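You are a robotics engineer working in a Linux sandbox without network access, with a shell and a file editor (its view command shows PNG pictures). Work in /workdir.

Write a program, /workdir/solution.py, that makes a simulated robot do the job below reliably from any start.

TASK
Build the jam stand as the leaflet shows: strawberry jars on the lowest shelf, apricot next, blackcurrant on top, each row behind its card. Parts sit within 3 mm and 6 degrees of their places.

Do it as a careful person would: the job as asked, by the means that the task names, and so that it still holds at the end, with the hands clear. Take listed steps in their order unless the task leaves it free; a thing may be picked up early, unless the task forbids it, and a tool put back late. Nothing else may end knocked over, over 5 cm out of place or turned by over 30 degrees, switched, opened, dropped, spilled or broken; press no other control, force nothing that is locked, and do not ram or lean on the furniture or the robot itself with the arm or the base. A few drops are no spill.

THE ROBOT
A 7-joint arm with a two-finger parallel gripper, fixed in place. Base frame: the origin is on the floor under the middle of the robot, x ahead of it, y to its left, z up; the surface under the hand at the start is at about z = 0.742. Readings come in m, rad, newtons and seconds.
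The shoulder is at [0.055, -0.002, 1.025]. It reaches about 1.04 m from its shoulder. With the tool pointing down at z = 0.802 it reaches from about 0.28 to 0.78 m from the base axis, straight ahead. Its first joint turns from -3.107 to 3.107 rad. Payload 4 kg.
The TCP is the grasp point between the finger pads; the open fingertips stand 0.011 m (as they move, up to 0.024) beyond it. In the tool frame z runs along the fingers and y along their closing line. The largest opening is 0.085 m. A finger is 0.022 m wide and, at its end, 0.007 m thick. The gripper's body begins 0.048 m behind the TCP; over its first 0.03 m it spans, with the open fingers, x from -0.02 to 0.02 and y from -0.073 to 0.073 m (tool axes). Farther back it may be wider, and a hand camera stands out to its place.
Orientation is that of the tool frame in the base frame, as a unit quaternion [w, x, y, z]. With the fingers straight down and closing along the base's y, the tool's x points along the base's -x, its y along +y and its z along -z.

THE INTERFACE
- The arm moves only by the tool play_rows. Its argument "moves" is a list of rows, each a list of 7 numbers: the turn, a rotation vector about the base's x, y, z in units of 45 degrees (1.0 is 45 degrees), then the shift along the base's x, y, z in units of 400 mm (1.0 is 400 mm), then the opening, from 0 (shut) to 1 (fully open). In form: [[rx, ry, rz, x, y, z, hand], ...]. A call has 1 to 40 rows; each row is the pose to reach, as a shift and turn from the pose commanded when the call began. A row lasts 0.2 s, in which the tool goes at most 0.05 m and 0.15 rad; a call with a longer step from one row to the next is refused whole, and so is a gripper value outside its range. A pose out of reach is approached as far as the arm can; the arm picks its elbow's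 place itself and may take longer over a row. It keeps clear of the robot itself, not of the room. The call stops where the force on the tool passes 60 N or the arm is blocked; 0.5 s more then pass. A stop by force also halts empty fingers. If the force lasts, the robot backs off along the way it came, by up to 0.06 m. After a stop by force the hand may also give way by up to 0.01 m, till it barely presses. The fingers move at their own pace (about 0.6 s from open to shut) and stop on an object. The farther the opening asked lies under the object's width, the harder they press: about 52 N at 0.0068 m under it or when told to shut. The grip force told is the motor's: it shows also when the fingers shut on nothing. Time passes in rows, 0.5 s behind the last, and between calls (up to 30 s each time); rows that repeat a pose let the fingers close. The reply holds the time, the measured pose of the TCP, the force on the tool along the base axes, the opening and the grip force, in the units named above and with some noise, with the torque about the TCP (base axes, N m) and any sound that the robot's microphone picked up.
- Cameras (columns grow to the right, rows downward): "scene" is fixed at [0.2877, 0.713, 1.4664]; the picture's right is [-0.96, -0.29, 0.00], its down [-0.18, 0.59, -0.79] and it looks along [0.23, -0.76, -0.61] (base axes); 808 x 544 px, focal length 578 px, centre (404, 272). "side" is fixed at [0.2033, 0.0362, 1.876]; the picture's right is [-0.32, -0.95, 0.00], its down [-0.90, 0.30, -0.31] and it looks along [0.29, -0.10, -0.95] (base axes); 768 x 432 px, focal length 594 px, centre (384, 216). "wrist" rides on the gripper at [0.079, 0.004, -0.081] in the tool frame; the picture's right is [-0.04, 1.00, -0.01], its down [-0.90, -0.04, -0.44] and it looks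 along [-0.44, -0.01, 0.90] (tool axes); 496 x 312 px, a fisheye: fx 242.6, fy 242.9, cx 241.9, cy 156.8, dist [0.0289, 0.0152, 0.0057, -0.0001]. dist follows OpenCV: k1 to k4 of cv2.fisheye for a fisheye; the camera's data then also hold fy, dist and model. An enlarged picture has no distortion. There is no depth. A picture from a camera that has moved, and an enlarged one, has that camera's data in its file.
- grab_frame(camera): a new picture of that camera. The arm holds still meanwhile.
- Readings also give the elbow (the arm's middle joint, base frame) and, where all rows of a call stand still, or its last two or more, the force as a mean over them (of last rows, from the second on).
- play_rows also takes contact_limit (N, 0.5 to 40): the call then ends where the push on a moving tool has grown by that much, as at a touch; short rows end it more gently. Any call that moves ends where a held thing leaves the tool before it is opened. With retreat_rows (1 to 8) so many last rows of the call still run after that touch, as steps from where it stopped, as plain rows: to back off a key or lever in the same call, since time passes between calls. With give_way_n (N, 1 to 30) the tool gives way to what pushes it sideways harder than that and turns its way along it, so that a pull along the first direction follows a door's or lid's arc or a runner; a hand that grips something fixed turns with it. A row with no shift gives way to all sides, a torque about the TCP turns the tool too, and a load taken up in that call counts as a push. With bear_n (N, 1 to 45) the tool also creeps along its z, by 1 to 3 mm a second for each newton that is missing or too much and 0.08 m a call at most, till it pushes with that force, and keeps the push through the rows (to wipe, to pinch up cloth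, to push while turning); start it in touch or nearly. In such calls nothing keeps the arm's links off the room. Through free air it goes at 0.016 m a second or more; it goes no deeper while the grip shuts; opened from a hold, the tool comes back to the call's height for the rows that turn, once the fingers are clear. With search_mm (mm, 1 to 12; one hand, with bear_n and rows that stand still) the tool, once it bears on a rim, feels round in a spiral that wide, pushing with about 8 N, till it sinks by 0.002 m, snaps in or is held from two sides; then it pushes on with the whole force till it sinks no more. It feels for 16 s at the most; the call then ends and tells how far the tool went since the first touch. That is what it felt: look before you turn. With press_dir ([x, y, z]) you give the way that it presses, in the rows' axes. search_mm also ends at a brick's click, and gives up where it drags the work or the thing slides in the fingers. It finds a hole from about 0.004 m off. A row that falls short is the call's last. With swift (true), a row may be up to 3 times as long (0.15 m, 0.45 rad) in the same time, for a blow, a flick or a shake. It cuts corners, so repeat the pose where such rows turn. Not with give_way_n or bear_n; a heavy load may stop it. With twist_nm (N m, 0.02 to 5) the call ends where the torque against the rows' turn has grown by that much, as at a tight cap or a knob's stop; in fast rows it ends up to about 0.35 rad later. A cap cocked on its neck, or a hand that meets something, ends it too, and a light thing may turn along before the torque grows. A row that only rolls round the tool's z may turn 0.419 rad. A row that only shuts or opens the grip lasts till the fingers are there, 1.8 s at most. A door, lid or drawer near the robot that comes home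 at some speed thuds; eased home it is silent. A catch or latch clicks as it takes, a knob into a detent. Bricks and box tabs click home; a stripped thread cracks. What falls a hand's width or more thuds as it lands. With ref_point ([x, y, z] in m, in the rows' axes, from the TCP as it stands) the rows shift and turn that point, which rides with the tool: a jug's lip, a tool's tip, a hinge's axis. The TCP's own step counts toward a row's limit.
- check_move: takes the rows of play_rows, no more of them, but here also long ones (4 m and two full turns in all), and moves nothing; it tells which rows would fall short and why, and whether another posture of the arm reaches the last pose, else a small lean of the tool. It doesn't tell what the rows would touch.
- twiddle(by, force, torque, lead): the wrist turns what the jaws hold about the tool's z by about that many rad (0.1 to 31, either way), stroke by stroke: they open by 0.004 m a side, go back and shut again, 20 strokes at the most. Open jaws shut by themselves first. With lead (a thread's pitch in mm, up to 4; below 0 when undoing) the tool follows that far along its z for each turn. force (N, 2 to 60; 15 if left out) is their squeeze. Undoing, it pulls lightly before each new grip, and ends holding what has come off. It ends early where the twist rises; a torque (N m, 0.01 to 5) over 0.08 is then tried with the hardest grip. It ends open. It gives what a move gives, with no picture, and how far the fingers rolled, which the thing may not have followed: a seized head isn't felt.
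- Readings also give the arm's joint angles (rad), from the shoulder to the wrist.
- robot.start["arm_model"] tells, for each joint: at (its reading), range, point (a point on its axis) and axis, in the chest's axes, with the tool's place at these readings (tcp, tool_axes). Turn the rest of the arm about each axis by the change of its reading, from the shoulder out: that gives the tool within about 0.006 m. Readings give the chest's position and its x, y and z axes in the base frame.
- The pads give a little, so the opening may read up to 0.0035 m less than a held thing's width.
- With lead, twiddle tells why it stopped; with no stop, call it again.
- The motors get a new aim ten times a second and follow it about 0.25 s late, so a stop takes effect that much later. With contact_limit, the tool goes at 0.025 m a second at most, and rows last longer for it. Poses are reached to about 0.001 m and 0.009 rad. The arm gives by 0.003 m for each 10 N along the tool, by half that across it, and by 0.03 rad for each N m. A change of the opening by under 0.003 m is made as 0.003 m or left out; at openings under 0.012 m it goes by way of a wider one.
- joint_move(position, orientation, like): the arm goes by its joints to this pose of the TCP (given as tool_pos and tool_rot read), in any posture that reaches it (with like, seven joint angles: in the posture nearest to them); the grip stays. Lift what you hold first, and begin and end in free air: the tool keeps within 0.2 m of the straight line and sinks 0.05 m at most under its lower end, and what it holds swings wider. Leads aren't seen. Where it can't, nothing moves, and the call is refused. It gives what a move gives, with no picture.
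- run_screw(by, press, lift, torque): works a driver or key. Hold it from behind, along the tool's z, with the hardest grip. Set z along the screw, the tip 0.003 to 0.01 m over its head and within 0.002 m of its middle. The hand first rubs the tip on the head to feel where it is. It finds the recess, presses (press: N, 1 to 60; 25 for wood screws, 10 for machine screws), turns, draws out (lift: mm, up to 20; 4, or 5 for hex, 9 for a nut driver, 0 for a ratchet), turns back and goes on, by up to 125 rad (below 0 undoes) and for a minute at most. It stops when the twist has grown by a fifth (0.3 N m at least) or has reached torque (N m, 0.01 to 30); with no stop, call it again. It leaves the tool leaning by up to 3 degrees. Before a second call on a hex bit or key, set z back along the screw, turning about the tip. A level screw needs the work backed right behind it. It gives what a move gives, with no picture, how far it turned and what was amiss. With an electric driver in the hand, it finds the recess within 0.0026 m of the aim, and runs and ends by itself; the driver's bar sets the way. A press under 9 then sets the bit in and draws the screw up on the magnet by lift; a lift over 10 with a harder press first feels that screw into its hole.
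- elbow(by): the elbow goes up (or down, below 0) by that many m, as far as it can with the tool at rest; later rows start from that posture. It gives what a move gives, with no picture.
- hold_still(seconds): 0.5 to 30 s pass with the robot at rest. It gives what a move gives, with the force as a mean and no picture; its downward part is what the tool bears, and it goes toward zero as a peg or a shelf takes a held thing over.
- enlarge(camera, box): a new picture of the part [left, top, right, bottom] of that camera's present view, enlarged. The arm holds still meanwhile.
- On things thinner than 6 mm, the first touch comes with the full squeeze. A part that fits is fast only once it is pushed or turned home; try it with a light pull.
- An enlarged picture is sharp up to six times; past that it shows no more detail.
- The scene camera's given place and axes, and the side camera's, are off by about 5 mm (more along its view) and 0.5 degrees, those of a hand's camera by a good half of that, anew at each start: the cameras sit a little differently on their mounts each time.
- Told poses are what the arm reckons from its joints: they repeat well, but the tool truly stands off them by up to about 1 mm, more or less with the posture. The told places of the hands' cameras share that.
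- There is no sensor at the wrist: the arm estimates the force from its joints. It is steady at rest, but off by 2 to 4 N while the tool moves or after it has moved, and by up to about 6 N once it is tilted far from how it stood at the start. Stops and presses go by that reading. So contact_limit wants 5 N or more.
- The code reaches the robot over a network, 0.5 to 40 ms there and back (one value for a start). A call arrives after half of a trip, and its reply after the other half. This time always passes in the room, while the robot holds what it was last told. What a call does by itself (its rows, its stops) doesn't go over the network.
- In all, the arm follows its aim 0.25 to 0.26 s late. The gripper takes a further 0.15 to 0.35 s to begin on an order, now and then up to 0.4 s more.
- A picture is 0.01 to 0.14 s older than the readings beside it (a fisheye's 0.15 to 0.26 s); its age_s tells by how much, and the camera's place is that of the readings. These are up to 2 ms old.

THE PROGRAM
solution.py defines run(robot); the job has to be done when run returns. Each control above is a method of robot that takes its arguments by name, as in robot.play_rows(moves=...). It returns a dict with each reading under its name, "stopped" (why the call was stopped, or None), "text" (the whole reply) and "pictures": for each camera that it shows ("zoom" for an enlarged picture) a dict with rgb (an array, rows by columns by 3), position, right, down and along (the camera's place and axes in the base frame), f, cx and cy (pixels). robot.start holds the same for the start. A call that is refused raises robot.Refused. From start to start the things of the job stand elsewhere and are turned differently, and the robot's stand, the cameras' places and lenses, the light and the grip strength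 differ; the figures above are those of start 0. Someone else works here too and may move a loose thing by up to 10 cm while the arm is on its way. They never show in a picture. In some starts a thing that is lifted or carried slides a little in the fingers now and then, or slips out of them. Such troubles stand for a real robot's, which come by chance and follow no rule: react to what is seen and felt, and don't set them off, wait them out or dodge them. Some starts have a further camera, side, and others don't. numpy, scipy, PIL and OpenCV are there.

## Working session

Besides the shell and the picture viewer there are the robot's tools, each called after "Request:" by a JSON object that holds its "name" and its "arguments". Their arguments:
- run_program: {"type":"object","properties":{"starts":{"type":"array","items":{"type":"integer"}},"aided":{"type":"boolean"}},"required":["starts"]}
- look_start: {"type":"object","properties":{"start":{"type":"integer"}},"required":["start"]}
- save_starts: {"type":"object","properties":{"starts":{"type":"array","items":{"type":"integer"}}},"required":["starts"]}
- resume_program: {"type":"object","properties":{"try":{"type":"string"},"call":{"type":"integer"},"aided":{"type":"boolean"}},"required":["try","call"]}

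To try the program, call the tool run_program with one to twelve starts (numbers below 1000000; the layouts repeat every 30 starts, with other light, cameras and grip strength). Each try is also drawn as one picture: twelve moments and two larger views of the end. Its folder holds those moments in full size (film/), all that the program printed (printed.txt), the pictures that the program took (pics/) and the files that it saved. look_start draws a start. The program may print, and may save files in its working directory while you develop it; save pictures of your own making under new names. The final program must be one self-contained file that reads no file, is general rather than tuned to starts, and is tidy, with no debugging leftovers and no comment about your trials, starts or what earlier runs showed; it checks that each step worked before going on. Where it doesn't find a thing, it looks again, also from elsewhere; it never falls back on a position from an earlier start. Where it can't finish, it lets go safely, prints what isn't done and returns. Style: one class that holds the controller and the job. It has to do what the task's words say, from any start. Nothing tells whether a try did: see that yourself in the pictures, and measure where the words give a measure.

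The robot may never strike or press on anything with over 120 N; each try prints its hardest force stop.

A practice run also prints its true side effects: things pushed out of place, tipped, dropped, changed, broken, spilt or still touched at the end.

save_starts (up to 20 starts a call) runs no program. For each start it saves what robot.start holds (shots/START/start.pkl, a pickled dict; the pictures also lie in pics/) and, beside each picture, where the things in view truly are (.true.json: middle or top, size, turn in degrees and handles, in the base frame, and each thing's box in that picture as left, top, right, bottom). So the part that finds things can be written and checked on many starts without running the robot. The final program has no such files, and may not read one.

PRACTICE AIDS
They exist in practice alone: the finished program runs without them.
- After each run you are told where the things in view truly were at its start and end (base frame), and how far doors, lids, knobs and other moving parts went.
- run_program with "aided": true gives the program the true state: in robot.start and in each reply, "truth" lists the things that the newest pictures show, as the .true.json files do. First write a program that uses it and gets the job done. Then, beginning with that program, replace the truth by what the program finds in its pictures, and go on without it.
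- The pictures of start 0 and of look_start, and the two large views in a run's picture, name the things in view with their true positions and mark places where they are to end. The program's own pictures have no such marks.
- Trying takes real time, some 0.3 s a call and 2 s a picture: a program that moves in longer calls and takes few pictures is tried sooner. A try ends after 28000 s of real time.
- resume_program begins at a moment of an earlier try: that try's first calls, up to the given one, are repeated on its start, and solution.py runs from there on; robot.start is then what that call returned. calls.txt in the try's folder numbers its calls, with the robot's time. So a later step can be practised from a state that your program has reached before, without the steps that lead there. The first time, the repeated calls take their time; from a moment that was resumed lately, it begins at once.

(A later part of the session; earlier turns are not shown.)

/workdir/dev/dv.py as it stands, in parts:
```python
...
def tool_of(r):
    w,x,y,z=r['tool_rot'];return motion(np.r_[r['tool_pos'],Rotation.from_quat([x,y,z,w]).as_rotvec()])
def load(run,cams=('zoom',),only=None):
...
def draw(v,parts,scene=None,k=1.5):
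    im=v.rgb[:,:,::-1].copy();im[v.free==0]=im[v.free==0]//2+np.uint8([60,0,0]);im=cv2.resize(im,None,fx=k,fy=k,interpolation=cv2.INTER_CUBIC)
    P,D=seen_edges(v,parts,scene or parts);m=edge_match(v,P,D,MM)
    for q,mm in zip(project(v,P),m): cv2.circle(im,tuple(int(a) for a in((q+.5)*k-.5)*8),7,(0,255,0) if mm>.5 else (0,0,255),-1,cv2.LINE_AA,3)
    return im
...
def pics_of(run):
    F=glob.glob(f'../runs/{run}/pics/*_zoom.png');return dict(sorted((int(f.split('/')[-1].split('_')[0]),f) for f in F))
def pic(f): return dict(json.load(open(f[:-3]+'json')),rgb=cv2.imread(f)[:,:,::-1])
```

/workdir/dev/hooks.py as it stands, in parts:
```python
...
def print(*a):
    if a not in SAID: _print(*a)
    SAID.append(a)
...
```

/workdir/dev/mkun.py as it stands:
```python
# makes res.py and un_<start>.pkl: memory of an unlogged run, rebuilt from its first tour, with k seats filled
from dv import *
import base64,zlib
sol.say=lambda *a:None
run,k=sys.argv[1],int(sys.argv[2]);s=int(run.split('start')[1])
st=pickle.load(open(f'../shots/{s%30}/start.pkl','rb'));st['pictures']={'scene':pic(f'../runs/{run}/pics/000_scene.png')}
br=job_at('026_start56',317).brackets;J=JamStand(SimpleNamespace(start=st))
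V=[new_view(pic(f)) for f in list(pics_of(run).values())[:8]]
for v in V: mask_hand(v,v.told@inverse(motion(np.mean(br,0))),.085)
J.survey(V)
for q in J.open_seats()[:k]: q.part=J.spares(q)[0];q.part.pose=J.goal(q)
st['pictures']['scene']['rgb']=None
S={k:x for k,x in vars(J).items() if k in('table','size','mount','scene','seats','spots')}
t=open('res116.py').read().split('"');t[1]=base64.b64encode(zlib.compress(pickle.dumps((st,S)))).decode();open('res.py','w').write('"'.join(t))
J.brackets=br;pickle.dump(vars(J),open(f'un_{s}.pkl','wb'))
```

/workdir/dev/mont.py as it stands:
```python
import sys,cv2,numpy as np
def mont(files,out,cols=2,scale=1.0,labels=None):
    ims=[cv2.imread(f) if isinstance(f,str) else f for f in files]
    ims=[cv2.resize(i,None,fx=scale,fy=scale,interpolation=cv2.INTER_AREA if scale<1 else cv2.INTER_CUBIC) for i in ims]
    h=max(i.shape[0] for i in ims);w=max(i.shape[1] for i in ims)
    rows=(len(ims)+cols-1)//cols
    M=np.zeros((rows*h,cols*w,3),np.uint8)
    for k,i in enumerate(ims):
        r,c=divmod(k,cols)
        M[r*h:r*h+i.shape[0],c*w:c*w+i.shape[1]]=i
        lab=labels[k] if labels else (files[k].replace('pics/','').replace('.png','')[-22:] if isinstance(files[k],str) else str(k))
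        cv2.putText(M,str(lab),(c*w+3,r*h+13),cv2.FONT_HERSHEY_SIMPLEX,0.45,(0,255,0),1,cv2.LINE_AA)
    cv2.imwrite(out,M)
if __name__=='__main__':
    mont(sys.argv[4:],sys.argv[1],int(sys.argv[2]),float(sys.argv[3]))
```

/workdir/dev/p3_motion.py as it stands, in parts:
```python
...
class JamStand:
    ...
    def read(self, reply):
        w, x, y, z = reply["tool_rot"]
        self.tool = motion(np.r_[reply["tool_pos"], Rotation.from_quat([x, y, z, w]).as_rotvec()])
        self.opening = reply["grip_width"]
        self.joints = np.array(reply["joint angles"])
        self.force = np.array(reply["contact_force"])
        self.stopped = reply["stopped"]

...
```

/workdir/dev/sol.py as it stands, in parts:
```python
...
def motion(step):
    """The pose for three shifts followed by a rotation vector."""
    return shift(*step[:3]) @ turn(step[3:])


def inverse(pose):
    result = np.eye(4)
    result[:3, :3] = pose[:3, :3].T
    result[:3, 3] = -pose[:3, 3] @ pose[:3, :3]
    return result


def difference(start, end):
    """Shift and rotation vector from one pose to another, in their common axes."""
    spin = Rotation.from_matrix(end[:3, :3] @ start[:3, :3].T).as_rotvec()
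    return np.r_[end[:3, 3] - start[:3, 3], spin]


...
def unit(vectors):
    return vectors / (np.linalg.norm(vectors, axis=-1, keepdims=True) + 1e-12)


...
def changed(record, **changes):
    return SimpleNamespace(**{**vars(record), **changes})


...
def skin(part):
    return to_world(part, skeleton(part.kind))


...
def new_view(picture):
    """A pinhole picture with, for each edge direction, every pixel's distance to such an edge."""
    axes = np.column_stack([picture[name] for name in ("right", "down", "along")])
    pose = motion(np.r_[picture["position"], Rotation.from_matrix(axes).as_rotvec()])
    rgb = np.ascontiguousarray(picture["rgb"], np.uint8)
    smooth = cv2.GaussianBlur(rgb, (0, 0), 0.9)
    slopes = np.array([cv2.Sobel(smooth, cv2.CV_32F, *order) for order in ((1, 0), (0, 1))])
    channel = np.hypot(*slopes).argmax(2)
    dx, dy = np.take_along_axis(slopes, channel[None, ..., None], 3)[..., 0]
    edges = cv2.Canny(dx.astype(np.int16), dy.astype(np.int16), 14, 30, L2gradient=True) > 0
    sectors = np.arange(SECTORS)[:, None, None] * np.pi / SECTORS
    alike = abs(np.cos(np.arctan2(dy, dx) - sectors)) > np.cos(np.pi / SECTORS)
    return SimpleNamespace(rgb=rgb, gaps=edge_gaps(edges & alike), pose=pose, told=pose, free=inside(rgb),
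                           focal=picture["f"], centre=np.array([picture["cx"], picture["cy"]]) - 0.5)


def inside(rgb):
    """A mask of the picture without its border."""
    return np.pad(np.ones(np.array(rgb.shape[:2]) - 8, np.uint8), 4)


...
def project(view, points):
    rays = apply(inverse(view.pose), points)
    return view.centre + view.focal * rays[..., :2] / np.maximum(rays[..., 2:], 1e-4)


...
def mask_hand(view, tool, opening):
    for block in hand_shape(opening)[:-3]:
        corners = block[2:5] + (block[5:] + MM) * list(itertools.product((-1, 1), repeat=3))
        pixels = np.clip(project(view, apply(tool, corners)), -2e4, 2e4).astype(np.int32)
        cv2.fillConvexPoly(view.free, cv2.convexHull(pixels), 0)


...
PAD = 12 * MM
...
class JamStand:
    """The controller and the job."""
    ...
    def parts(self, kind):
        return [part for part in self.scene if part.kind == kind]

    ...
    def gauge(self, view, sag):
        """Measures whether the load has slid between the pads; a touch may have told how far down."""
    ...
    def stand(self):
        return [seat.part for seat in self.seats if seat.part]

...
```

View /workdir/runs/042_start134/film.png

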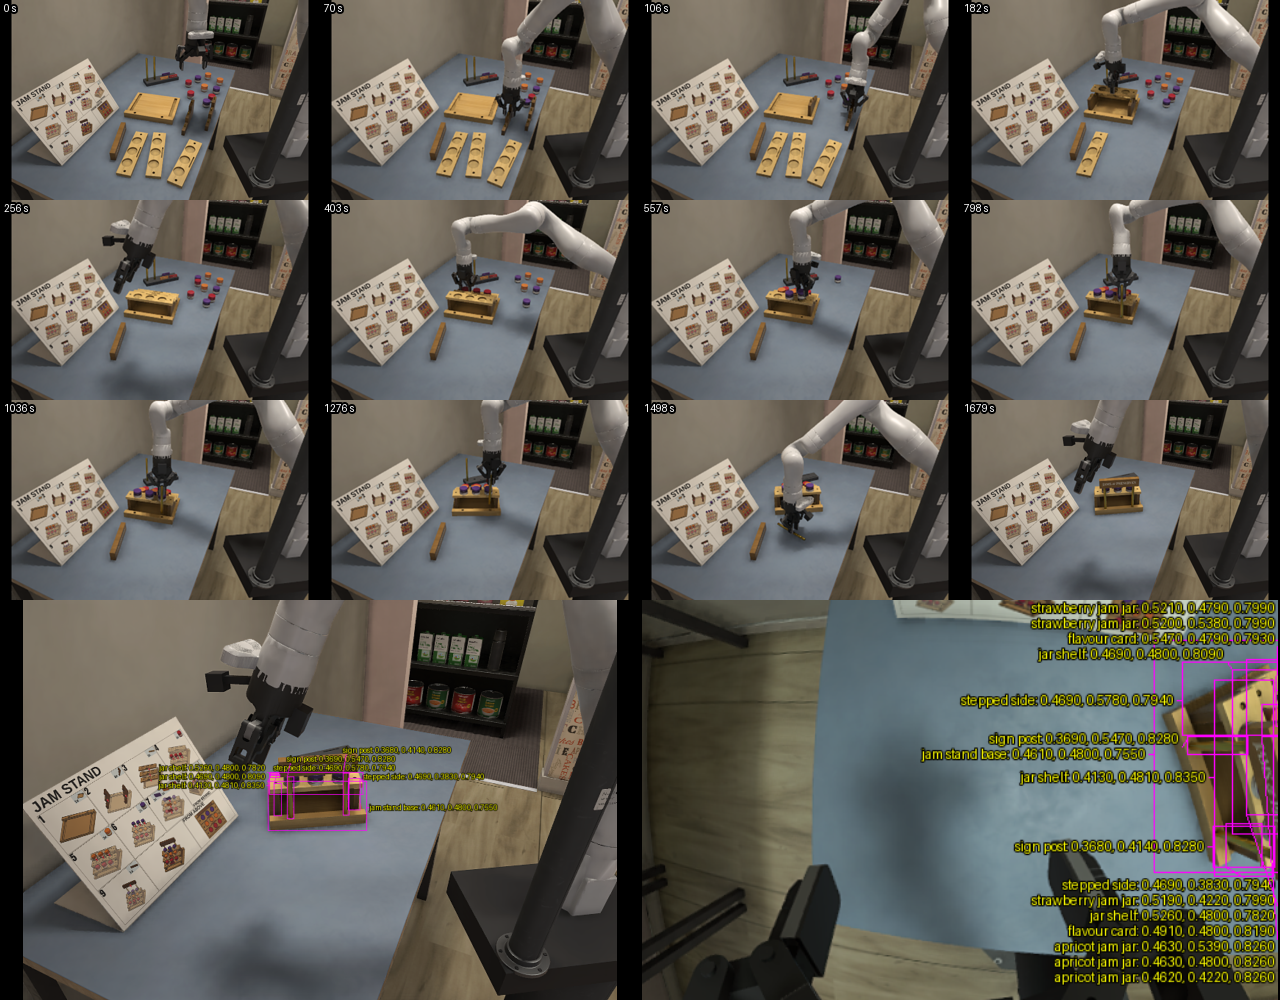

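```bash
cd /workdir/dev; export OMP_NUM_THREADS=1 OPENBLAS_NUM_THREADS=1; python3 - <<'E'
from dv import *
run='042_start134'
P=pics_of(run);T=[l.split()[:2] for l in open(f'../runs/{run}/calls.txt') if 'enlarge' in l]
print(len(P),len(T))
print(' '.join('%d:%s/%ds%s'%(i,t[0],float(t[1]),str((np.array(json.load(open(f[:-4]+'.json'))['position'])*100).round().astype(int).tolist()).replace(' ','')) for i,((k,f),t) in enumerate(zip(P.items(),T)) if i>66 and (i<80 or i%4==0 or i>len(P)-50)))
E
```

```text
169 169
67:397/694s[48,60,97] 68:405/706s[40,56,99] 69:408/719s[65,41,90] 70:417/734s[40,55,101] 71:425/747s[34,57,100] 72:428/758s[62,37,99] 73:436/769s[62,37,101] 74:439/776s[40,46,98] 75:448/786s[40,46,98] 76:456/794s[41,46,97] 77:464/803s[41,46,97] 78:472/812s[41,46,97] 79:480/820s[41,46,97] 80:488/829s[41,46,97] 84:524/873s[41,46,97] 88:562/915s[41,46,97] 92:600/958s[41,46,97] 96:641/1003s[40,46,99] 100:676/1043s[39,46,100] 104:708/1080s[39,46,100] 108:744/1122s[39,46,100] 112:786/1165s[39,46,100] 116:830/1214s[40,45,101] 120:874/1266s[42,44,102] 121:884/1276s[43,44,102] 122:895/1289s[41,43,103] 123:906/1302s[39,43,104] 124:918/1320s[39,42,105] 125:921/1325s[43,39,108] 126:924/1331s[33,47,108] 127:928/1337s[1,31,116] 128:932/1341s[17,32,118] 129:935/1345s[31,23,118] 130:938/1348s[36,8,116] 131:941/1353s[71,12,119] 132:944/1357s[60,38,119] 133:947/1360s[39,57,119] 134:950/1364s[11,66,119] 135:953/1398s[29,53,100] 136:956/1404s[18,57,100] 137:959/1422s[8,42,79] 138:966/1432s[1,31,116] 139:970/1437s[17,32,118] 140:973/1440s[32,23,118] 141:976/1443s[36,7,116] 142:979/1448s[71,12,119] 143:982/1452s[60,38,119] 144:985/1455s[39,57,119] 145:988/1459s[11,66,119] 146:991/1495s[15,47,86] 147:1003/1517s[56,5,88] 148:1011/1527s[56,5,88] 149:1014/1532s[58,2,79] 150:1023/1547s[34,42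,102] 151:1031/1561s[34,42,106] 152:1034/1567s[43,39,108] 153:1037/1573s[33,47,108] 154:1040/1578s[70,54,104] 155:1048/1589s[70,54,107] 156:1051/1596s[33,56,104] 157:1061/1611s[33,56,105] 158:1064/1617s[10,69,89] 159:1073/1631s[37,56,106] 160:1081/1645s[37,56,104] 161:1084/1653s[1,31,116] 162:1087/1656s[17,32,118] 163:1090/1659s[32,23,118] 164:1093/1663s[36,7,116] 165:1096/1668s[71,12,119] 166:1099/1672s[60,38,119] 167:1102/1675s[39,57,119] 168:1105/1679s[11,66,119]
```

```bash
cd /workdir/dev; export OMP_NUM_THREADS=1 OPENBLAS_NUM_THREADS=1; cat mont.py; tail -12 dv.py; python3 - <<'E'
from dv import *
run='042_start134'
P=list(pics_of(run).values())
ims=[]
for i in (72,73,74,75,76,77,78,80,84,90,96,104):
    im=cv2.imread(P[i]);h,w=im.shape[:2]
    im=cv2.resize(im[h*2//10:,w*25//100:w*75//100],(260,416),interpolation=cv2.INTER_AREA);cv2.putText(im,str(i),(5,20),0,.7,(0,255,255),2);ims.append(im)
print(h,w)
cv2.imwrite('a.png',np.vstack([np.hstack(ims[:6]),np.hstack(ims[6:])]))
E
```

```text
import sys,cv2,numpy as np
def mont(files,out,cols=2,scale=1.0,labels=None):
    ims=[cv2.imread(f) if isinstance(f,str) else f for f in files]
    ims=[cv2.resize(i,None,fx=scale,fy=scale,interpolation=cv2.INTER_AREA if scale<1 else cv2.INTER_CUBIC) for i in ims]
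    h=max(i.shape[0] for i in ims);w=max(i.shape[1] for i in ims)
    rows=(len(ims)+cols-1)//cols
    M=np.zeros((rows*h,cols*w,3),np.uint8)
    for k,i in enumerate(ims):
        r,c=divmod(k,cols)
        M[r*h:r*h+i.shape[0],c*w:c*w+i.shape[1]]=i
        lab=labels[k] if labels else (files[k].replace('pics/','').replace('.png','')[-22:] if isinstance(files[k],str) else str(k))
        cv2.putText(M,str(lab),(c*w+3,r*h+13),cv2.FONT_HERSHEY_SIMPLEX,0.45,(0,255,0),1,cv2.LINE_AA)
    cv2.imwrite(out,M)
if __name__=='__main__':
    mont(sys.argv[4:],sys.argv[1],int(sys.argv[2]),float(sys.argv[3]))
    return J
def with_backdrop(run,n):
    J=job_at(run,n);V,_=load('../runs/'+run,only=range(28));V=V[:8];J0=job_at(run,V[-1].n+1)
    for v in V: v.pose=v.told@J0.mount
    J.backdrop=[unexplained(v,J0.scene) for v in V];return J
def views_at(J,run,ns):
    V,_=load('../runs/'+run,only=ns)
    for v in V: v.pose=v.told@J.mount
    return V
def pics_of(run):
    F=glob.glob(f'../runs/{run}/pics/*_zoom.png');return dict(sorted((int(f.split('/')[-1].split('_')[0]),f) for f in F))
def pic(f): return dict(json.load(open(f[:-3]+'json')),rgb=cv2.imread(f)[:,:,::-1])
496 496
```

View /workdir/dev/a.png

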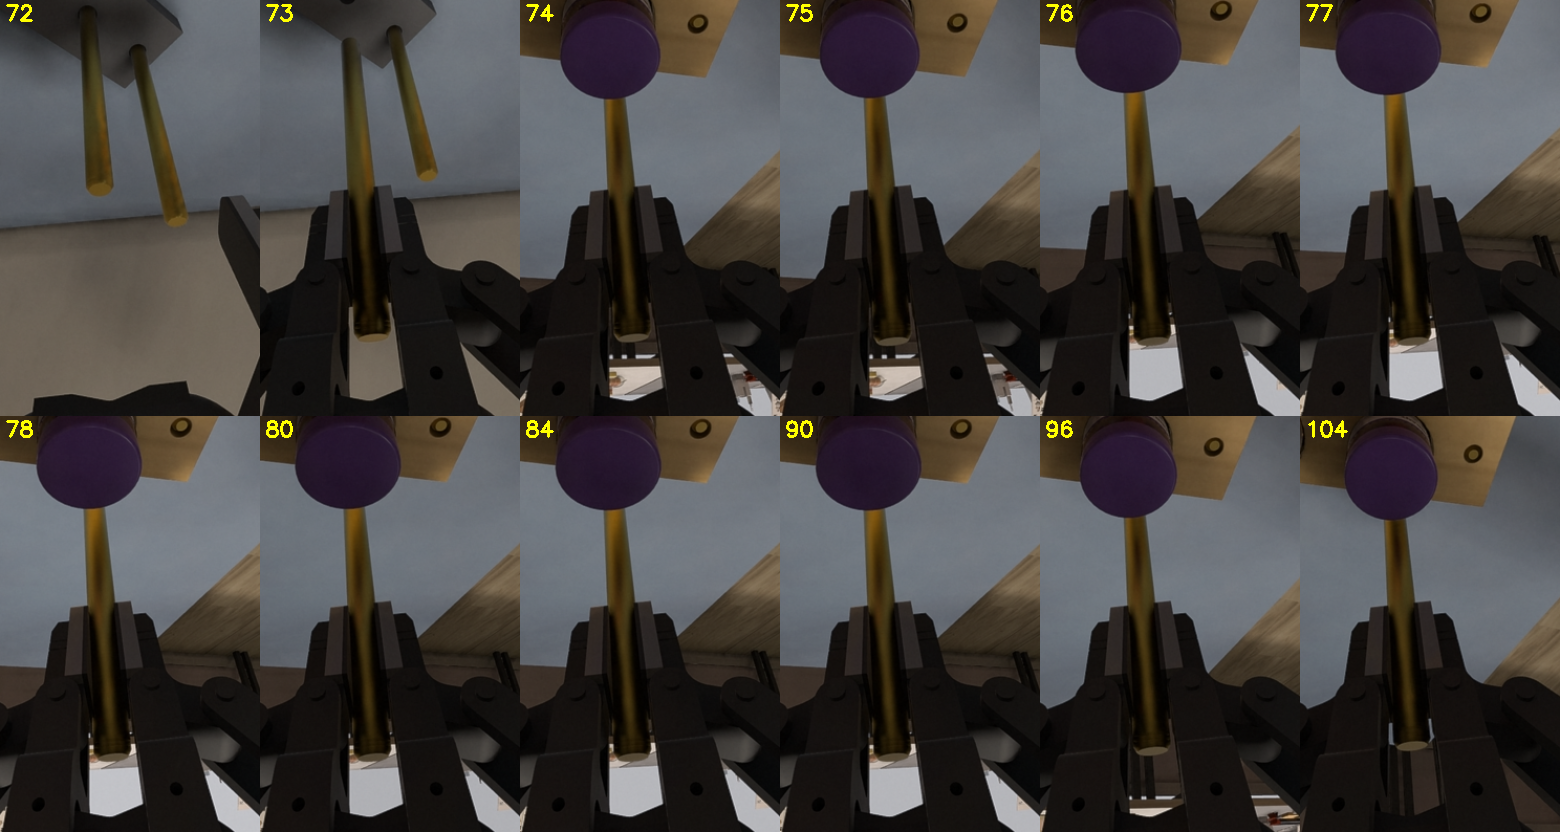

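Request:
{"name": "save_starts", "arguments": {"starts": [134]}}

```text
shots/134: start.pkl, pics/000_scene.true.json, pics/000_wrist.true.json, pics/000_side.true.json
```

```bash
cd /workdir/dev; export OMP_NUM_THREADS=1 OPENBLAS_NUM_THREADS=1; python3 mkun.py 042_start134 18; cp res.py res134.py; grep -n "post" p1_geometry.py p2_vision.py p3_motion.py; sed -n '/^def try_steps/,/^def [a-z_]*(/p;/^def refine/,/^def [a-z_]*(/p;/^def agreement/,/^def [a-z_]*(/p;/^def matches/,/^def [a-z_]*(/p;/^def edge_match/,/^def [a-z_]*(/p;/^def seen_edges/,/^def [a-z_]*(/p' p2_vision.py
```

```text
p1_geometry.py:1:"""Builds the jam stand: sides, shelves, jars, cards, posts and sign, in the leaflet's order.
p1_geometry.py:103:IN_RACK = [("post", (-95, 0, 5)), ("post", (-45, 0, 5)),
p1_geometry.py:116:    "post": [rod(0, 0, 6, 0, 170)],
p1_geometry.py:117:    "post's top": [rod(0, 0, 5, 169.3, 170)],
p1_geometry.py:120:             *(rod(x, y, 6.7, z, 22, -1) if kind == "post" else
p3_motion.py:7:ROUND = ("jar", "post")
p3_motion.py:11:              "post": SPINS, "sign": SPINS[::12]}
p3_motion.py:13:FACES = {"side": [Y, -Y], "shelf": [X, -X, 2 * X], "jar": [Y], "card": [X, Y], "post": [Y], "sign": [X]}
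p3_motion.py:31:    "post": [(Y, 12, (0, 0, 100), 0), (Y, 12, (0, 0, 132), 0.8), (Y, 12, (0, 0, 150), 1.5)],
p3_motion.py:192:    def posture(self, pose):
p3_motion.py:205:        arm = self.posture(pose)
p3_motion.py:216:        joint = self.posture(pose).roll
p3_motion.py:240:        while self.posture(self.from_polar(*station)).stretch > 0.731 and station[1] > 0.3:
p3_motion.py:289:        """Takes a swivelled elbow or a folded wrist back to the usual posture, high above the table."""
def seen_edges(view, parts, scene):
    """Points and directions of those edges of the parts that the view should show."""
    eye = view.pose[:3, 3]
    points, directions = np.concatenate([outline(part, eye) for part in parts], axis=1)
    shown = view.free[pixel_index(view, points)] > 0
    shown &= abs((unit(points - eye) * directions).sum(1)) < 0.96
    shown[shown] = unhidden(points[shown], eye, [*parts, *without(scene, parts)])
    return points[shown], directions[shown]


def unexplained(view, scene):
def edge_match(view, points, directions, tolerance):
    """1 where the picture has such an edge, falling to 0 at the tolerance."""
    normals, gains = edge_normals(view, points, directions)
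    sectors = np.rint(np.arctan2(normals[..., 1], normals[..., 0]) * SECTORS / np.pi).astype(int)
    gaps = view.gaps[(sectors % SECTORS, *pixel_index(view, points))]
    return np.maximum(1 - (gaps / (1 + tolerance * np.linalg.norm(gains, axis=-1))) ** 2, 0)


def matches(parts, views, scene):
def matches(parts, views, scene):
    """For each edge point of the parts that a view should show, whether it does."""
    return np.concatenate([[], *(edge_match(view, *seen_edges(view, parts, scene), MM) for view in views)])


def agreement(parts, views, scene):
def agreement(parts, views, scene):
    """The share of the parts' expected edges that the views do show."""
    found = matches(parts, views, scene)
    return found.sum() / (len(found) + 5)


def level_edges(views, grid, height):
def try_steps(parts, views, scene, frame, steps, tolerance):
    """Moves the parts with the frame by that step which fits their edges best. Gives the new frame."""
    moves = np.array([frame @ motion(step) for step in steps]) @ inverse(frame)
    score = -np.linalg.norm(moves @ frame - frame, axis=(1, 2))
    for view in views:
        points, directions = seen_edges(view, parts, scene)
        stride = len(points) // 120 + 1
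        spins = moves[:, :3, :3].swapaxes(1, 2)
        moved = points[::stride] @ spins + moves[:, None, :3, 3]
        score += stride * edge_match(view, moved, directions[::stride] @ spins, tolerance).sum(1)
    move_parts(parts, moves[score.argmax()])
    return moves[score.argmax()] @ frame


def align(parts, views, scene, frame, reach, spin):
def refine(parts, views, scene, frame, doubt):
    """Fits the parts together to the edges; doubt is the likely motion along the frame's axes."""
    stiffness, total = np.diag(1 / (np.square(doubt) + 1e-14)), np.zeros(6)
    for reach in (6, 5, 4, 3, 3):
        matrix, vector = stiffness.copy(), -stiffness @ total
        for view in views:
            points, gains, offsets = edge_equations(view, parts, scene, reach)
            rows = motion_gains(frame, points, gains)
            matrix += rows.T @ rows
            vector += rows.T @ offsets
        step = np.linalg.solve(matrix, vector)
        move_parts(parts, frame @ motion(step) @ inverse(frame))
        frame, total = frame @ motion(step), total + step


def track(parts, views, scene, frame, doubt):
```

```bash
cd /workdir/dev; export OMP_NUM_THREADS=1 OPENBLAS_NUM_THREADS=1; cat > p134.py <<'E'
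from dv import *
run='042_start134'
st=pickle.load(open('../shots/134/start.pkl','rb'))
P=list(pics_of(run).values())
J=JamStand(SimpleNamespace(start=st));vars(J).update(pickle.load(open('un_134.pkl','rb')))
def cam(p): 
    M=np.eye(4);M[:3,:3]=np.array([p['right'],p['down'],p['along']]).T;M[:3,3]=p['position'];return M
# zoom camera relative to wrist camera from a logged run
L=pickle.load(open('../runs/026_start56/log.pkl','rb'));s0=L[0][2]
rel=inverse(inverse(tool_of(s0))@cam(s0['pictures']['wrist']))@motion(np.mean(J.brackets,0))
B=inverse(tool_of(st))@cam(st['pictures']['wrist'])@rel
def V(i):
    v=new_view(pic(P[i]));v.tool=v.told@inverse(B);v.pose=v.told@J.mount;mask_hand(v,v.tool,.0115);return v
if __name__=='__main__':
    t0=V(74).tool
    for i in range(74,125): print(i,(difference(np.eye(4),inverse(t0)@cam(pic(P[i]))@inverse(B))*1000)[[0,1,2,4]].round(0).astype(int).tolist(),end=' ')
    ims=[cv2.resize(cv2.convertScaleAbs(cv2.imread(P[i])[385:445,200:260],alpha=1.6),None,fx=4,fy=4,interpolation=cv2.INTER_CUBIC) for i in (73,74,75,76,77,78,84,90,96,104)]
    mont(ims,'a.png',5,labels=[73,74,75,76,77,78,84,90,96,104])
E
python3 p134.py
```

```text
74 [0, 0, 0, 0] 75 [0, 0, 0, 0] 76 [0, 0, 1, -100] 77 [1, 0, 1, -91] 78 [1, 0, 0, -91] 79 [1, 1, 1, -100] 80 [0, 0, 1, -90] 81 [1, 1, 1, -139] 82 [1, 1, 0, -104] 83 [2, 1, 1, -104] 84 [1, 1, 0, -95] 85 [1, 0, 1, -95] 86 [1, 1, 1, -103] 87 [1, 1, 0, -94] 88 [1, 1, 0, -90] 89 [1, 1, 0, -107] 90 [1, 1, 1, -92] 91 [1, 1, 1, -101] 92 [1, 0, 1, -101] 93 [0, 1, 1, -93] 94 [1, 1, -1, -163] 95 [-1, 1, -1, 1] 96 [-1, 1, -1, 55] 97 [-1, 1, -1, 55] 98 [-1, 0, -1, 55] 99 [-4, 0, 0, 125] 100 [-2, 1, -1, 127] 101 [-2, 1, -2, 127] 102 [-2, 1, -2, 130] 103 [-2, 1, -2, 129] 104 [0, 2, -2, 138] 105 [0, 3, -1, 151] 106 [0, 2, -2, 169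] 107 [1, 3, -2, 166] 108 [1, 3, -2, 164] 109 [1, 2, -3, 158] 110 [0, 2, -5, 181] 111 [2, 2, -3, 173] 112 [2, 1, -2, 175] 113 [0, 4, -4, 233] 114 [4, 8, -4, 268] 115 [8, 12, -5, 301] 116 [14, 18, -8, 301] 117 [21, 22, -10, 308] 118 [27, 27, -12, 327] 119 [34, 33, -14, 326] 120 [41, 38, -16, 330] 121 [49, 42, -20, 363] 122 [46, 43, -19, 496] 123 [46, 43, -18, 663] 124 [51, 55, -31, 774] 
```

View /workdir/dev/a.png

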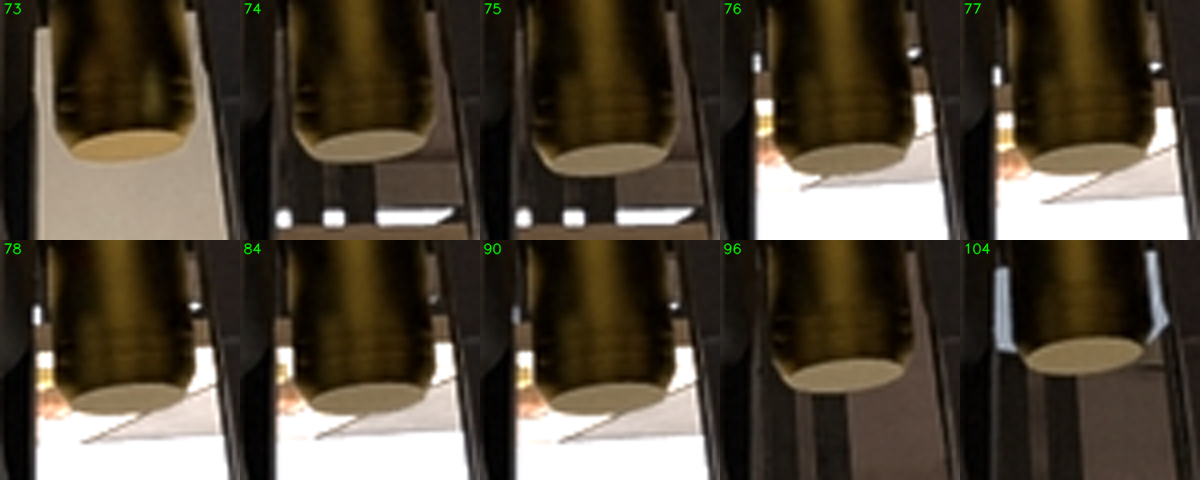

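```bash
cd /workdir/dev; export OMP_NUM_THREADS=1 OPENBLAS_NUM_THREADS=1; cp final_d.py ../solution.py; python3 - <<'E'
import glob,re,os
for f in sorted(glob.glob('../runs/*/trace.txt')):
    t=open(f).read()
    if 'DROP' in t: continue
    out=[];cur=None
    for l in t.splitlines():
        m=re.match(r'\[\d+ \d+s\] (\w+) \w+ (seat|\[).*cost.*\[.* ([\d.]+) *\] pitch (\d+)',l)
        if m:
            cur=None
            if m[1]=='post' and m[2]=='seat': cur=[round(float(m[3])),0,''];out.append(cur)
        elif cur and ' poke ' in l: cur[1]+=1;cur[2]=(re.findall(r'poke (\(.*?\))',l) or [''])[0].replace(' ','')
    if out: print(f.split('/')[2].replace('_start','/'),*['%d:%d%s'%(a,b,c if b>1 else '') for a,b,c in out],end=' | ')
print()
for d in sorted(glob.glob('../runs/0[234]*')):
    if not os.path.exists(d+'/trace.txt'):
        C=[l.split()[-1] for l in open(d+'/calls.txt')];idx=[i for i,c in enumerate(C) if c=='enlarge'];g=[b-a for a,b in zip(idx,idx[1:])]
        print(d.split('/')[2].replace('_start','/'),len(idx),[x for x in g[-45:] if x>14],end=' | ')
E
sed -n '/    def creep/,/    def set_grip/p' p3_motion.py; sed -n 25,48p p3_motion.py; sed -n 105,124p p1_geometry.py
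```

```text
011/0 134:1 134:1 | 011/1 138:1 138:1 | 012/2 139:1 139:10(0,0) | 012/3 141:1 141:36(-1,-1) 161:0 161:0 141:0 141:0 141:0 141:0 141:0 141:0 | 012/4 142:1 142:1 | 012/5 128:27(-1,-1) | 012/8 131:1 131:1 | 012/9 134:1 134:1 | 013/3 141:1 141:1 | 013/4 142:1 142:1 | 013/5 128:2(0.0,-1.2) 128:1 | 013/6 126:1 144:1 | 013/7 123:0 123:1 123:1 | 013/9 134:1 134:1 | 015/24 135:1 135:1 | 016/18 129:3(0.0,1.2) 129:6(0.0,0.0) | 016/22 125:8(0.0,1.2) 125:1 125:1 | 016/26 149:1 131:1 | 016/28 126:1 126:0 | 016/29 136:2(0.0,-1.2) 136:1 | 025/108 128:1 128:1 | 029/116 149:1 131:1 | 030/116 149:1 131:1 | 031/3 141:11(0.0,-2.4) 141:2(0.0,-1.2) | 031/6 126:2(0.0,-1.2) 144:1 | 032/3 141:13(0.0,-3.6) 141:2(0.0,-1.2) | 034/8 131:1 131:1 | 037/124 142:0 142:0 142:0 142:14(0.0,3.6) 142:0 | 038/124 142:1 142:2(0.0,-1.2) | 039/128 132:0 132:1 | 040/128 132:1 132:1 | 
023/100 80 [] | 023/101 95 [15] | 024/102 80 [] | 024/103 80 [] | 024/104 80 [16] | 024/105 80 [] | 024/106 177 [] | 024/107 80 [] | 024/108 125 [18, 30, 66] | 024/109 80 [] | 024/110 80 [] | 024/111 81 [] | 028/112 91 [] | 028/113 95 [] | 028/114 106 [] | 028/115 97 [] | 028/116 200 [] | 028/117 91 [] | 028/118 93 [] | 028/119 80 [] | 028/120 91 [] | 028/121 91 [] | 036/122 80 [] | 036/123 80 [] | 036/124 217 [18, 29, 24] | 036/125 91 [] | 036/126 101 [] | 036/127 102 [18] | 036/128 101 [18, 29, 122, 15, 29, 124] | 036/129 158 [] | 036/130 92 [15, 16] | 036/131 100 [15, 27, 119, 15, 29, 124] | 042/132 80 [] | 042/133 80 [] | 042/134 169 [] | 042/135 80 [] | 042/136 80 [] | 042/137 91 [] | 042/138 91 [] | 042/139 91 [] | 042/140 91 [] | 042/141 106 [] |     def creep(self, *poses, pace=5 * MM):
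        """Goes slowly through the poses. False if the tool touched something."""
        return self.play(self.line(poses, pace), contact_limit=7)

              *((Z, 14, (x, 0, 7), 12) for x in (-90, 90))],
    "jar": [(Y, 39.6, (0, 0, 31), 0), (Y, 39.6, (0, 0, 37), 0.7), (Y, 39.6, (0, 0, 16), 3),
            (Z, 39.6, (0, 0, 19.8), 12)],
    "card": [*((Y, 3.8, (x, 0, z), abs(abs(x) - 27) / 4 + abs(z - 27) / 6)
               for x in (-31, -29, -27, -25, 0, 25, 27, 29, 31) for z in (27, 30, 0)),
             *((X, 55.8, (0, y, 23), 30 + abs(y)) for y in (0, -8, 8)), (Z, 28, (0, 0, 14), 34)],
    "post": [(Y, 12, (0, 0, 100), 0), (Y, 12, (0, 0, 132), 0.8), (Y, 12, (0, 0, 150), 1.5)],
    "sign": [*((Y, 21.6, (x, 0, 30), abs(x) / 20) for x in range(-50, 51, 25)),
             *((Z, 42, (x, 0, 21), 12) for x in (-25, 25))],
}
PAD = 12 * MM
# Sideways leans of the hand that lengthen its reach. The large ones only serve to fetch a part nearer.
CANTS = np.radians(sorted(range(-26, 27, 2), key=abs))
SLIGHT_CANTS = CANTS[:7]
# Where to feel for a seat: across the pads, and farther along them, since a part can slide that way.
PROBES = 1.2 * MM * np.array(sorted(itertools.product(range(-2, 3), range(-4, 5)),
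                                    key=lambda step: np.hypot(1.9 * step[0], step[1])))
POST_PROBES = 1.2 * MM * np.array(sorted(itertools.product(range(-2, 3), range(-9, 10)),
                                         key=lambda step: (1 + step[0] ** 2) * (2 + abs(step[1])))[:70])


def holds(part, others):
    """Ways to hold a part as it lies, best first: the width, and the pads and tool in its frame."""
    flips = SPINS[:1] if part.kind in ROUND and abs(part.pose[2, 2]) > 0.995 else SPINS[::12]
SHAPES = {
    "base": [box(-125, 125, -110, 110, 0, 18), box(-125, 125, 86, 110, 18, 32),
             *(box(x - 8.15, x + 8.15, -98.85, 82.85, 8, 18, -1) for x in (-103, 103)),
             *(rod(x, 98, 6.5, 8, 32, -1) for x in (-70, 70))],
    "side": [*(box(-7.35, 7.35, 60 * i - 90, 60 * i - 30, 0, 30 + 28 * i) for i in range(3)),
             *(rod(0, 60 * i - 60, 4, 30 + 28 * i, 41 + 28 * i) for i in range(3))],
    "shelf": [box(-118, 118, -29.1, 29.1, 0, 14), box(-28.7, 28.7, -25.1, -19.9, 4, 14, -1),
              *(rod(x, 0, 4.7, 0, 14, -1) for x in (-103, 103)),
              *(rod(x, 5.5, 21, 5, 14, -1) for x in (-62, 0, 62))],
    "jar": [rod(0, 0, 18.6, 0, 30, 2), rod(0, 0, 19.8, 5.5, 19), rod(0, 0, 19.3, 30, 39.6)],
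    "card": [box(-27.9, 27.9, -1.95, 1.95, 0, 28)],
    "post": [rod(0, 0, 6, 0, 170)],
    "post's top": [rod(0, 0, 5, 169.3, 170)],
    "sign": [box(-95, 95, -10.8, 10.8, 0, 42), *(rod(x, 0, 6.7, 0, 20, -1) for x in (-70, 70))],
    "rack": [box(-112.4, 112.4, -34, 34, 0, 22),
             *(rod(x, y, 6.7, z, 22, -1) if kind == "post" else
               box(x - 28.7, x + 28.7, y - 2.6, y + 2.6, z, 22, -1) for kind, (x, y, z) in IN_RACK)],
    "leaflet": [box(-210, 210, 0, 2, 0, 300)],
    "easel": [box(-210, 210, 0, 150, 0, 3)],
}
```

```bash
cd /workdir/dev; export OMP_NUM_THREADS=1 OPENBLAS_NUM_THREADS=1; python3 - <<'E'
from dv import *
ims=[];lab=[]
for run,idx in (('036_start128',(62,63,64,65,66)),('036_start131',(66,67,68,69,70))):
    P=list(pics_of(run).values())
    for i in idx: ims.append(cv2.convertScaleAbs(cv2.imread(P[i])[110:410,205:285],alpha=1.3));lab.append(run[-3:]+':%d'%i)
mont(ims,'a.png',10,1.9,lab)
E
```

```text
(no output)
```

View /workdir/dev/a.png

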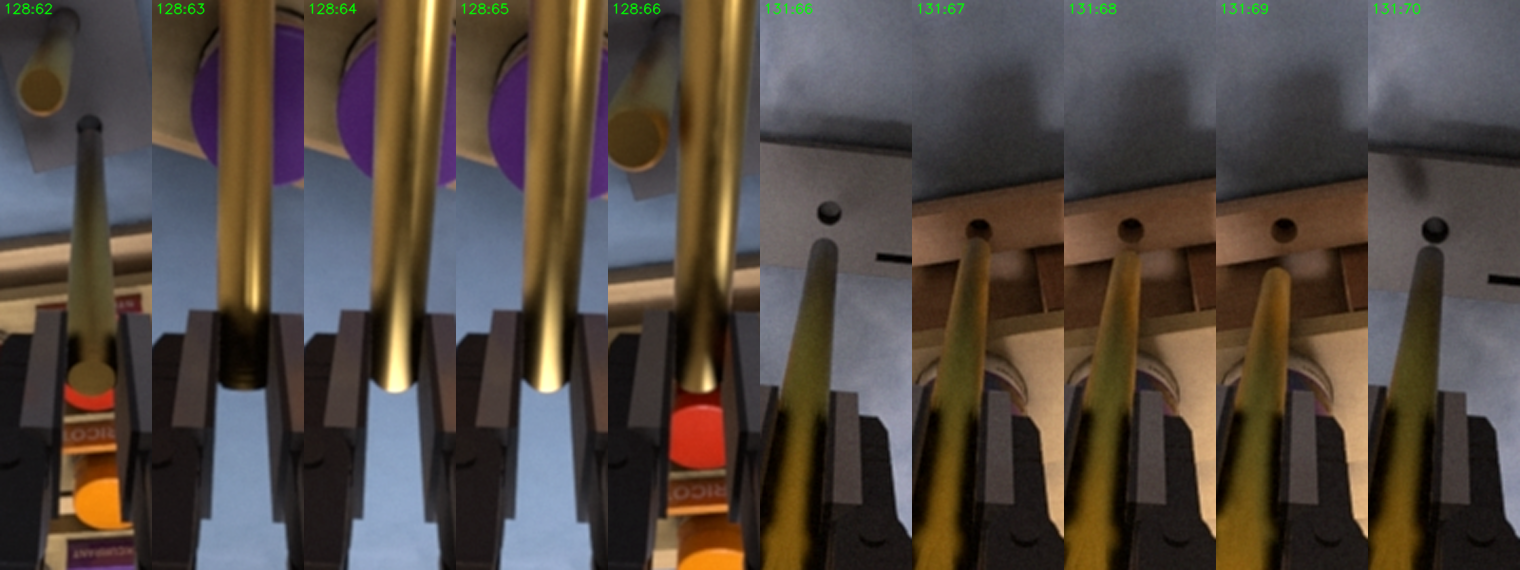

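```bash
cd /workdir/dev; sed -n '/    def above/,$p' p3_motion.py
```

```text
    def above(self, pose, height):
        return self.from_polar(*self.raised(self.polar(pose), pose[2, 3] + height))

    def room(self, pose):
        """How near the hand at this pose, with what it holds, comes to anything."""
        if not self.load:
            return clearance(pose, self.grip, self.scene)
        part = self.load.part
        return clearance(pose, self.load.hold.width, without(self.scene, [part]),
                         changed(part, pose=pose @ self.load.held))

    def route(self, pose):
        """The lowest way to the pose that keeps the hand and its load well clear of everything."""
        start, end = self.polar(self.aim), self.polar(pose)
        wanted = min(30 * MM, self.room(self.aim) - MM, self.room(pose) - MM)
        options = []
        for height in min(start[2], end[2]) + np.arange(0, 0.34, 0.02):
            rows = self.arc([start, self.raised(start, height), self.raised(end, height), end])
            spare = np.inf
            for row in rows:
                away = min(np.linalg.norm(difference(row, stop) * [1, 1, 0, 0.1, 0.1, 0.1])
                           for stop in (self.aim, pose))
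                spare = min(spare, self.room(row) - min(30 * MM, wanted + away / 2))
                if spare < -25 * MM:
                    break
            if spare >= 0:
                return rows
            options.append((spare + height / 100, rows))
        return max(options, key=lambda option: option[0])[1]

    def travel(self, pose):
        for attempt in range(3):
            swivel = abs(self.joints[2])
            if attempt == 2 or not self.load and (swivel > 1.2 or self.joints[5] < 0):
                self.unwind()
            elif attempt or swivel > 0.8:
                self.read(self.robot.elbow(by=0.4))
            arrived = self.play(self.route(pose))
            self.check_load()
            if arrived:
                return
            self.slide(self.above(self.tool, 40 * MM))
        raise Trouble("the arm could not get through")

    def unwind(self):
        """Takes a swivelled elbow or a folded wrist back to the usual posture, high above the table."""
        bearing = self.polar(self.tool)[0]
        self.slide(self.above(self.tool, max(self.table + 0.35 - self.tool[2, 3], 0)))
        pose = self.from_polar(bearing, 0.45, self.table + 0.45)
        with contextlib.suppress(self.robot.Refused):
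            self.read(self.robot.joint_move(
                position=pose[:3, 3].tolist(), like=[bearing, 0.3, 0, 1, 0, 1.8, 0],
                orientation=np.roll(Rotation.from_matrix(pose[:3, :3]).as_quat(), 1).tolist()))
            self.aim = self.tool
        say('  unwind', self.joints)  # DEV

    def check_load(self):
        if self.load and not -3 * MM < self.opening - self.load.hold.width < 3 * MM:
            raise Trouble(f"the {self.load.part.kind} is not in the hand as it should be")
```

Request:
{"name": "save_starts", "arguments": {"starts": [128]}}

```text
shots/128: start.pkl, pics/000_scene.true.json, pics/000_wrist.true.json, pics/000_side.true.json
```

```bash
cd /workdir/dev; export OMP_NUM_THREADS=1 OPENBLAS_NUM_THREADS=1; sed -e "s/042_start134/036_start128/;s/134/128/g" p134.py | sed '/^if __name__/,$d' > p128.py; python3 - <<'E'
from p128 import *
post=min(J.parts('post'),key=lambda p:abs(p.pose[1,3]+.355));v=V(62)
print(v.tool[:3,3],post.pose[:3,3],J.size,V(63).tool[:3,3], max(skin(p)[:,2].max() for p in J.stand()))
tool0=v.tool.copy();tool0[2,3]=post.pose[2,3]+.1315+PAD
print('lift',v.tool[2,3]-tool0[2,3])
J.tool=v.tool;J.opening=.012
J.load=SimpleNamespace(part=post,held=inverse(tool0)@post.pose,top=None)
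J.gauge(v,None);print('foot',post.pose[:3,3])
ims=[draw(changed(v,free=inside(v.rgb)),[post],k=1.0)]
v=V(63);J.tool=v.tool;J.gauge(v,None);ims.append(cv2.imread(P[63]));ims.append(cv2.imread(P[61]))
mont(ims,'a.png',3,.9)
E
sed -n 382,396p ../runs/036_start128/calls.txt | tr '\n' ';'
```

```text
[ 0.562 -0.355  0.96 ] [ 0.562 -0.356  0.736] 0.9962692941568505 [ 0.526 -0.076  0.932] 0.8695904273771127
lift 0.08007811192244141
  gauge 0.28 0.53 [ 0.071  0.042 19.503 -0.    -0.    -0.   ]
  swing 0.64 False
foot [ 0.562 -0.356  0.797]
  gauge 0.11 0.11 [-0.     0.022 -0.011  0.     0.    -0.   ]
  swing 0.13 False
382 633.7 s enlarge;383 635.4 s play_rows;384 636.4 s hold_still;385 639.4 s play_rows;386 640.9 s play_rows;387 641.9 s hold_still;388 643.8 s play_rows;389 644.8 s hold_still;390 644.9 s enlarge;391 648.6 s play_rows;392 649.6 s hold_still;393 649.6 s enlarge;394 651.5 s play_rows;395 652.5 s hold_still;396 653.8 s play_rows;
```

View /workdir/dev/a.png

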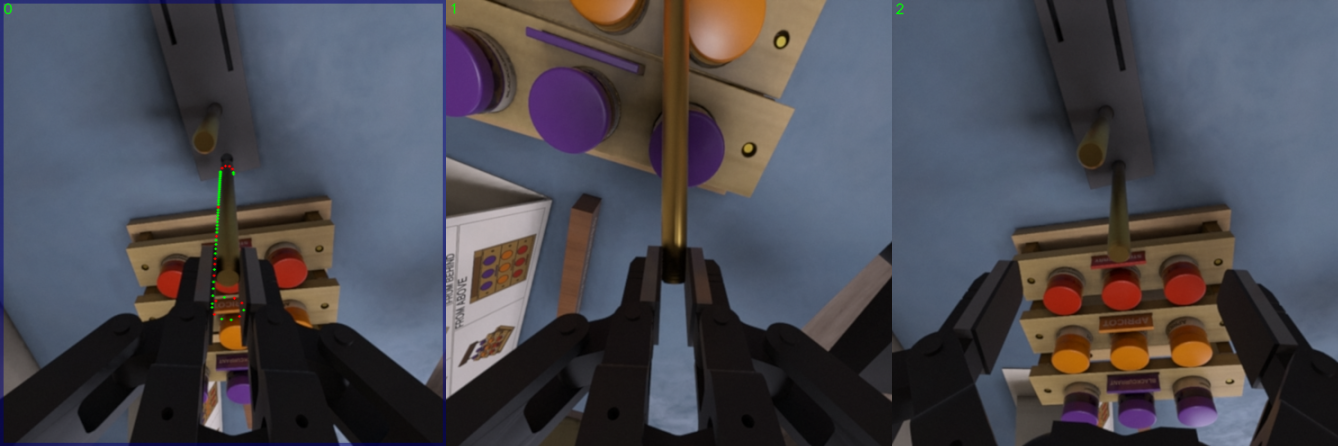

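```bash
cd /workdir/dev; export OMP_NUM_THREADS=1 OPENBLAS_NUM_THREADS=1; cat > pk.py <<'E'
from dv import *
import re
ims=[];lab=[]
for run in ['013_start5','016_start18','016_start22','016_start29','031_start3','031_start6','032_start3','037_start124','038_start124','041_start131']:
    t=open(f'../runs/{run}/trace.txt').read();L=pickle.load(open(f'../runs/{run}/log.pkl','rb'));out=[];cur=None
    for l in t.splitlines():
        m=re.match(r'\[\d+ \d+s\] (\w+) \w+ (seat|\[).*cost.*\[.* ([\d.]+) *\] pitch (\d+)',l)
        if m:
            cur=None
            if m[1]=='post' and m[2]=='seat': cur=[];out.append(cur)
        elif cur is not None and ' poke ' in l: cur.append((int(l[1:].split()[0]),eval(re.findall(r'poke (\(.*?\))',l)[0])))
    for c in out:
        if len(c)>1:
            T=tool_of(L[c[0][0]][2]);r=unit((T[:3,3]-[.055,0,0])*[1,1,0]);s=np.cross(Z,T[:3,1])@r
            print(run,len(c),'radial %.2f'%s,'R %.2f'%np.hypot(*T[:2,3]),'found',c[-1][1])
            if len(c)>4:
                ns=[i for i in range(c[0][0]-7,c[-1][0]) if L[i][0]=='enlarge'];V,_=load('../runs/'+run,only=[ns[0],ns[-1]])
                for v in V:
                    q=project(v,(v.tool[:3,3]-.145*Z)[None])[0].astype(int);q[1]=max(q[1],45)
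                    ims.append(cv2.convertScaleAbs(v.rgb[q[1]-45:q[1]+45,q[0]-25:q[0]+25,::-1],alpha=1.4));lab.append(run[:3]+':%d'%sum(n<v.n for n,_ in c))
mont(ims,'a.png',8,3,lab)
E
python3 pk.py
```

```text
013_start5 2 radial 0.55 R 0.46 found (0.0, -1.2)
016_start18 3 radial 0.98 R 0.63 found (0.0, 1.2)
016_start18 6 radial 0.99 R 0.64 found (0.0, 0.0)
016_start22 8 radial 0.90 R 0.59 found (0.0, 1.2)
016_start29 2 radial 0.97 R 0.67 found (0.0, -1.2)
031_start3 11 radial 0.96 R 0.63 found (0.0, -2.4)
031_start3 2 radial 1.00 R 0.65 found (0.0, -1.2)
031_start6 2 radial -0.49 R 0.62 found (0.0, -1.2)
032_start3 13 radial 0.96 R 0.63 found (0.0, -3.6)
032_start3 2 radial 1.00 R 0.65 found (0.0, -1.2)
037_start124 14 radial 0.97 R 0.85 found (0.0, 3.6)
038_start124 2 radial -0.61 R 0.73 found (0.0, -1.2)
041_start131 9 radial 0.93 R 0.61 found (0.0, 3.6)
041_start131 5 radial 0.99 R 0.64 found (0.0, -2.4)
```

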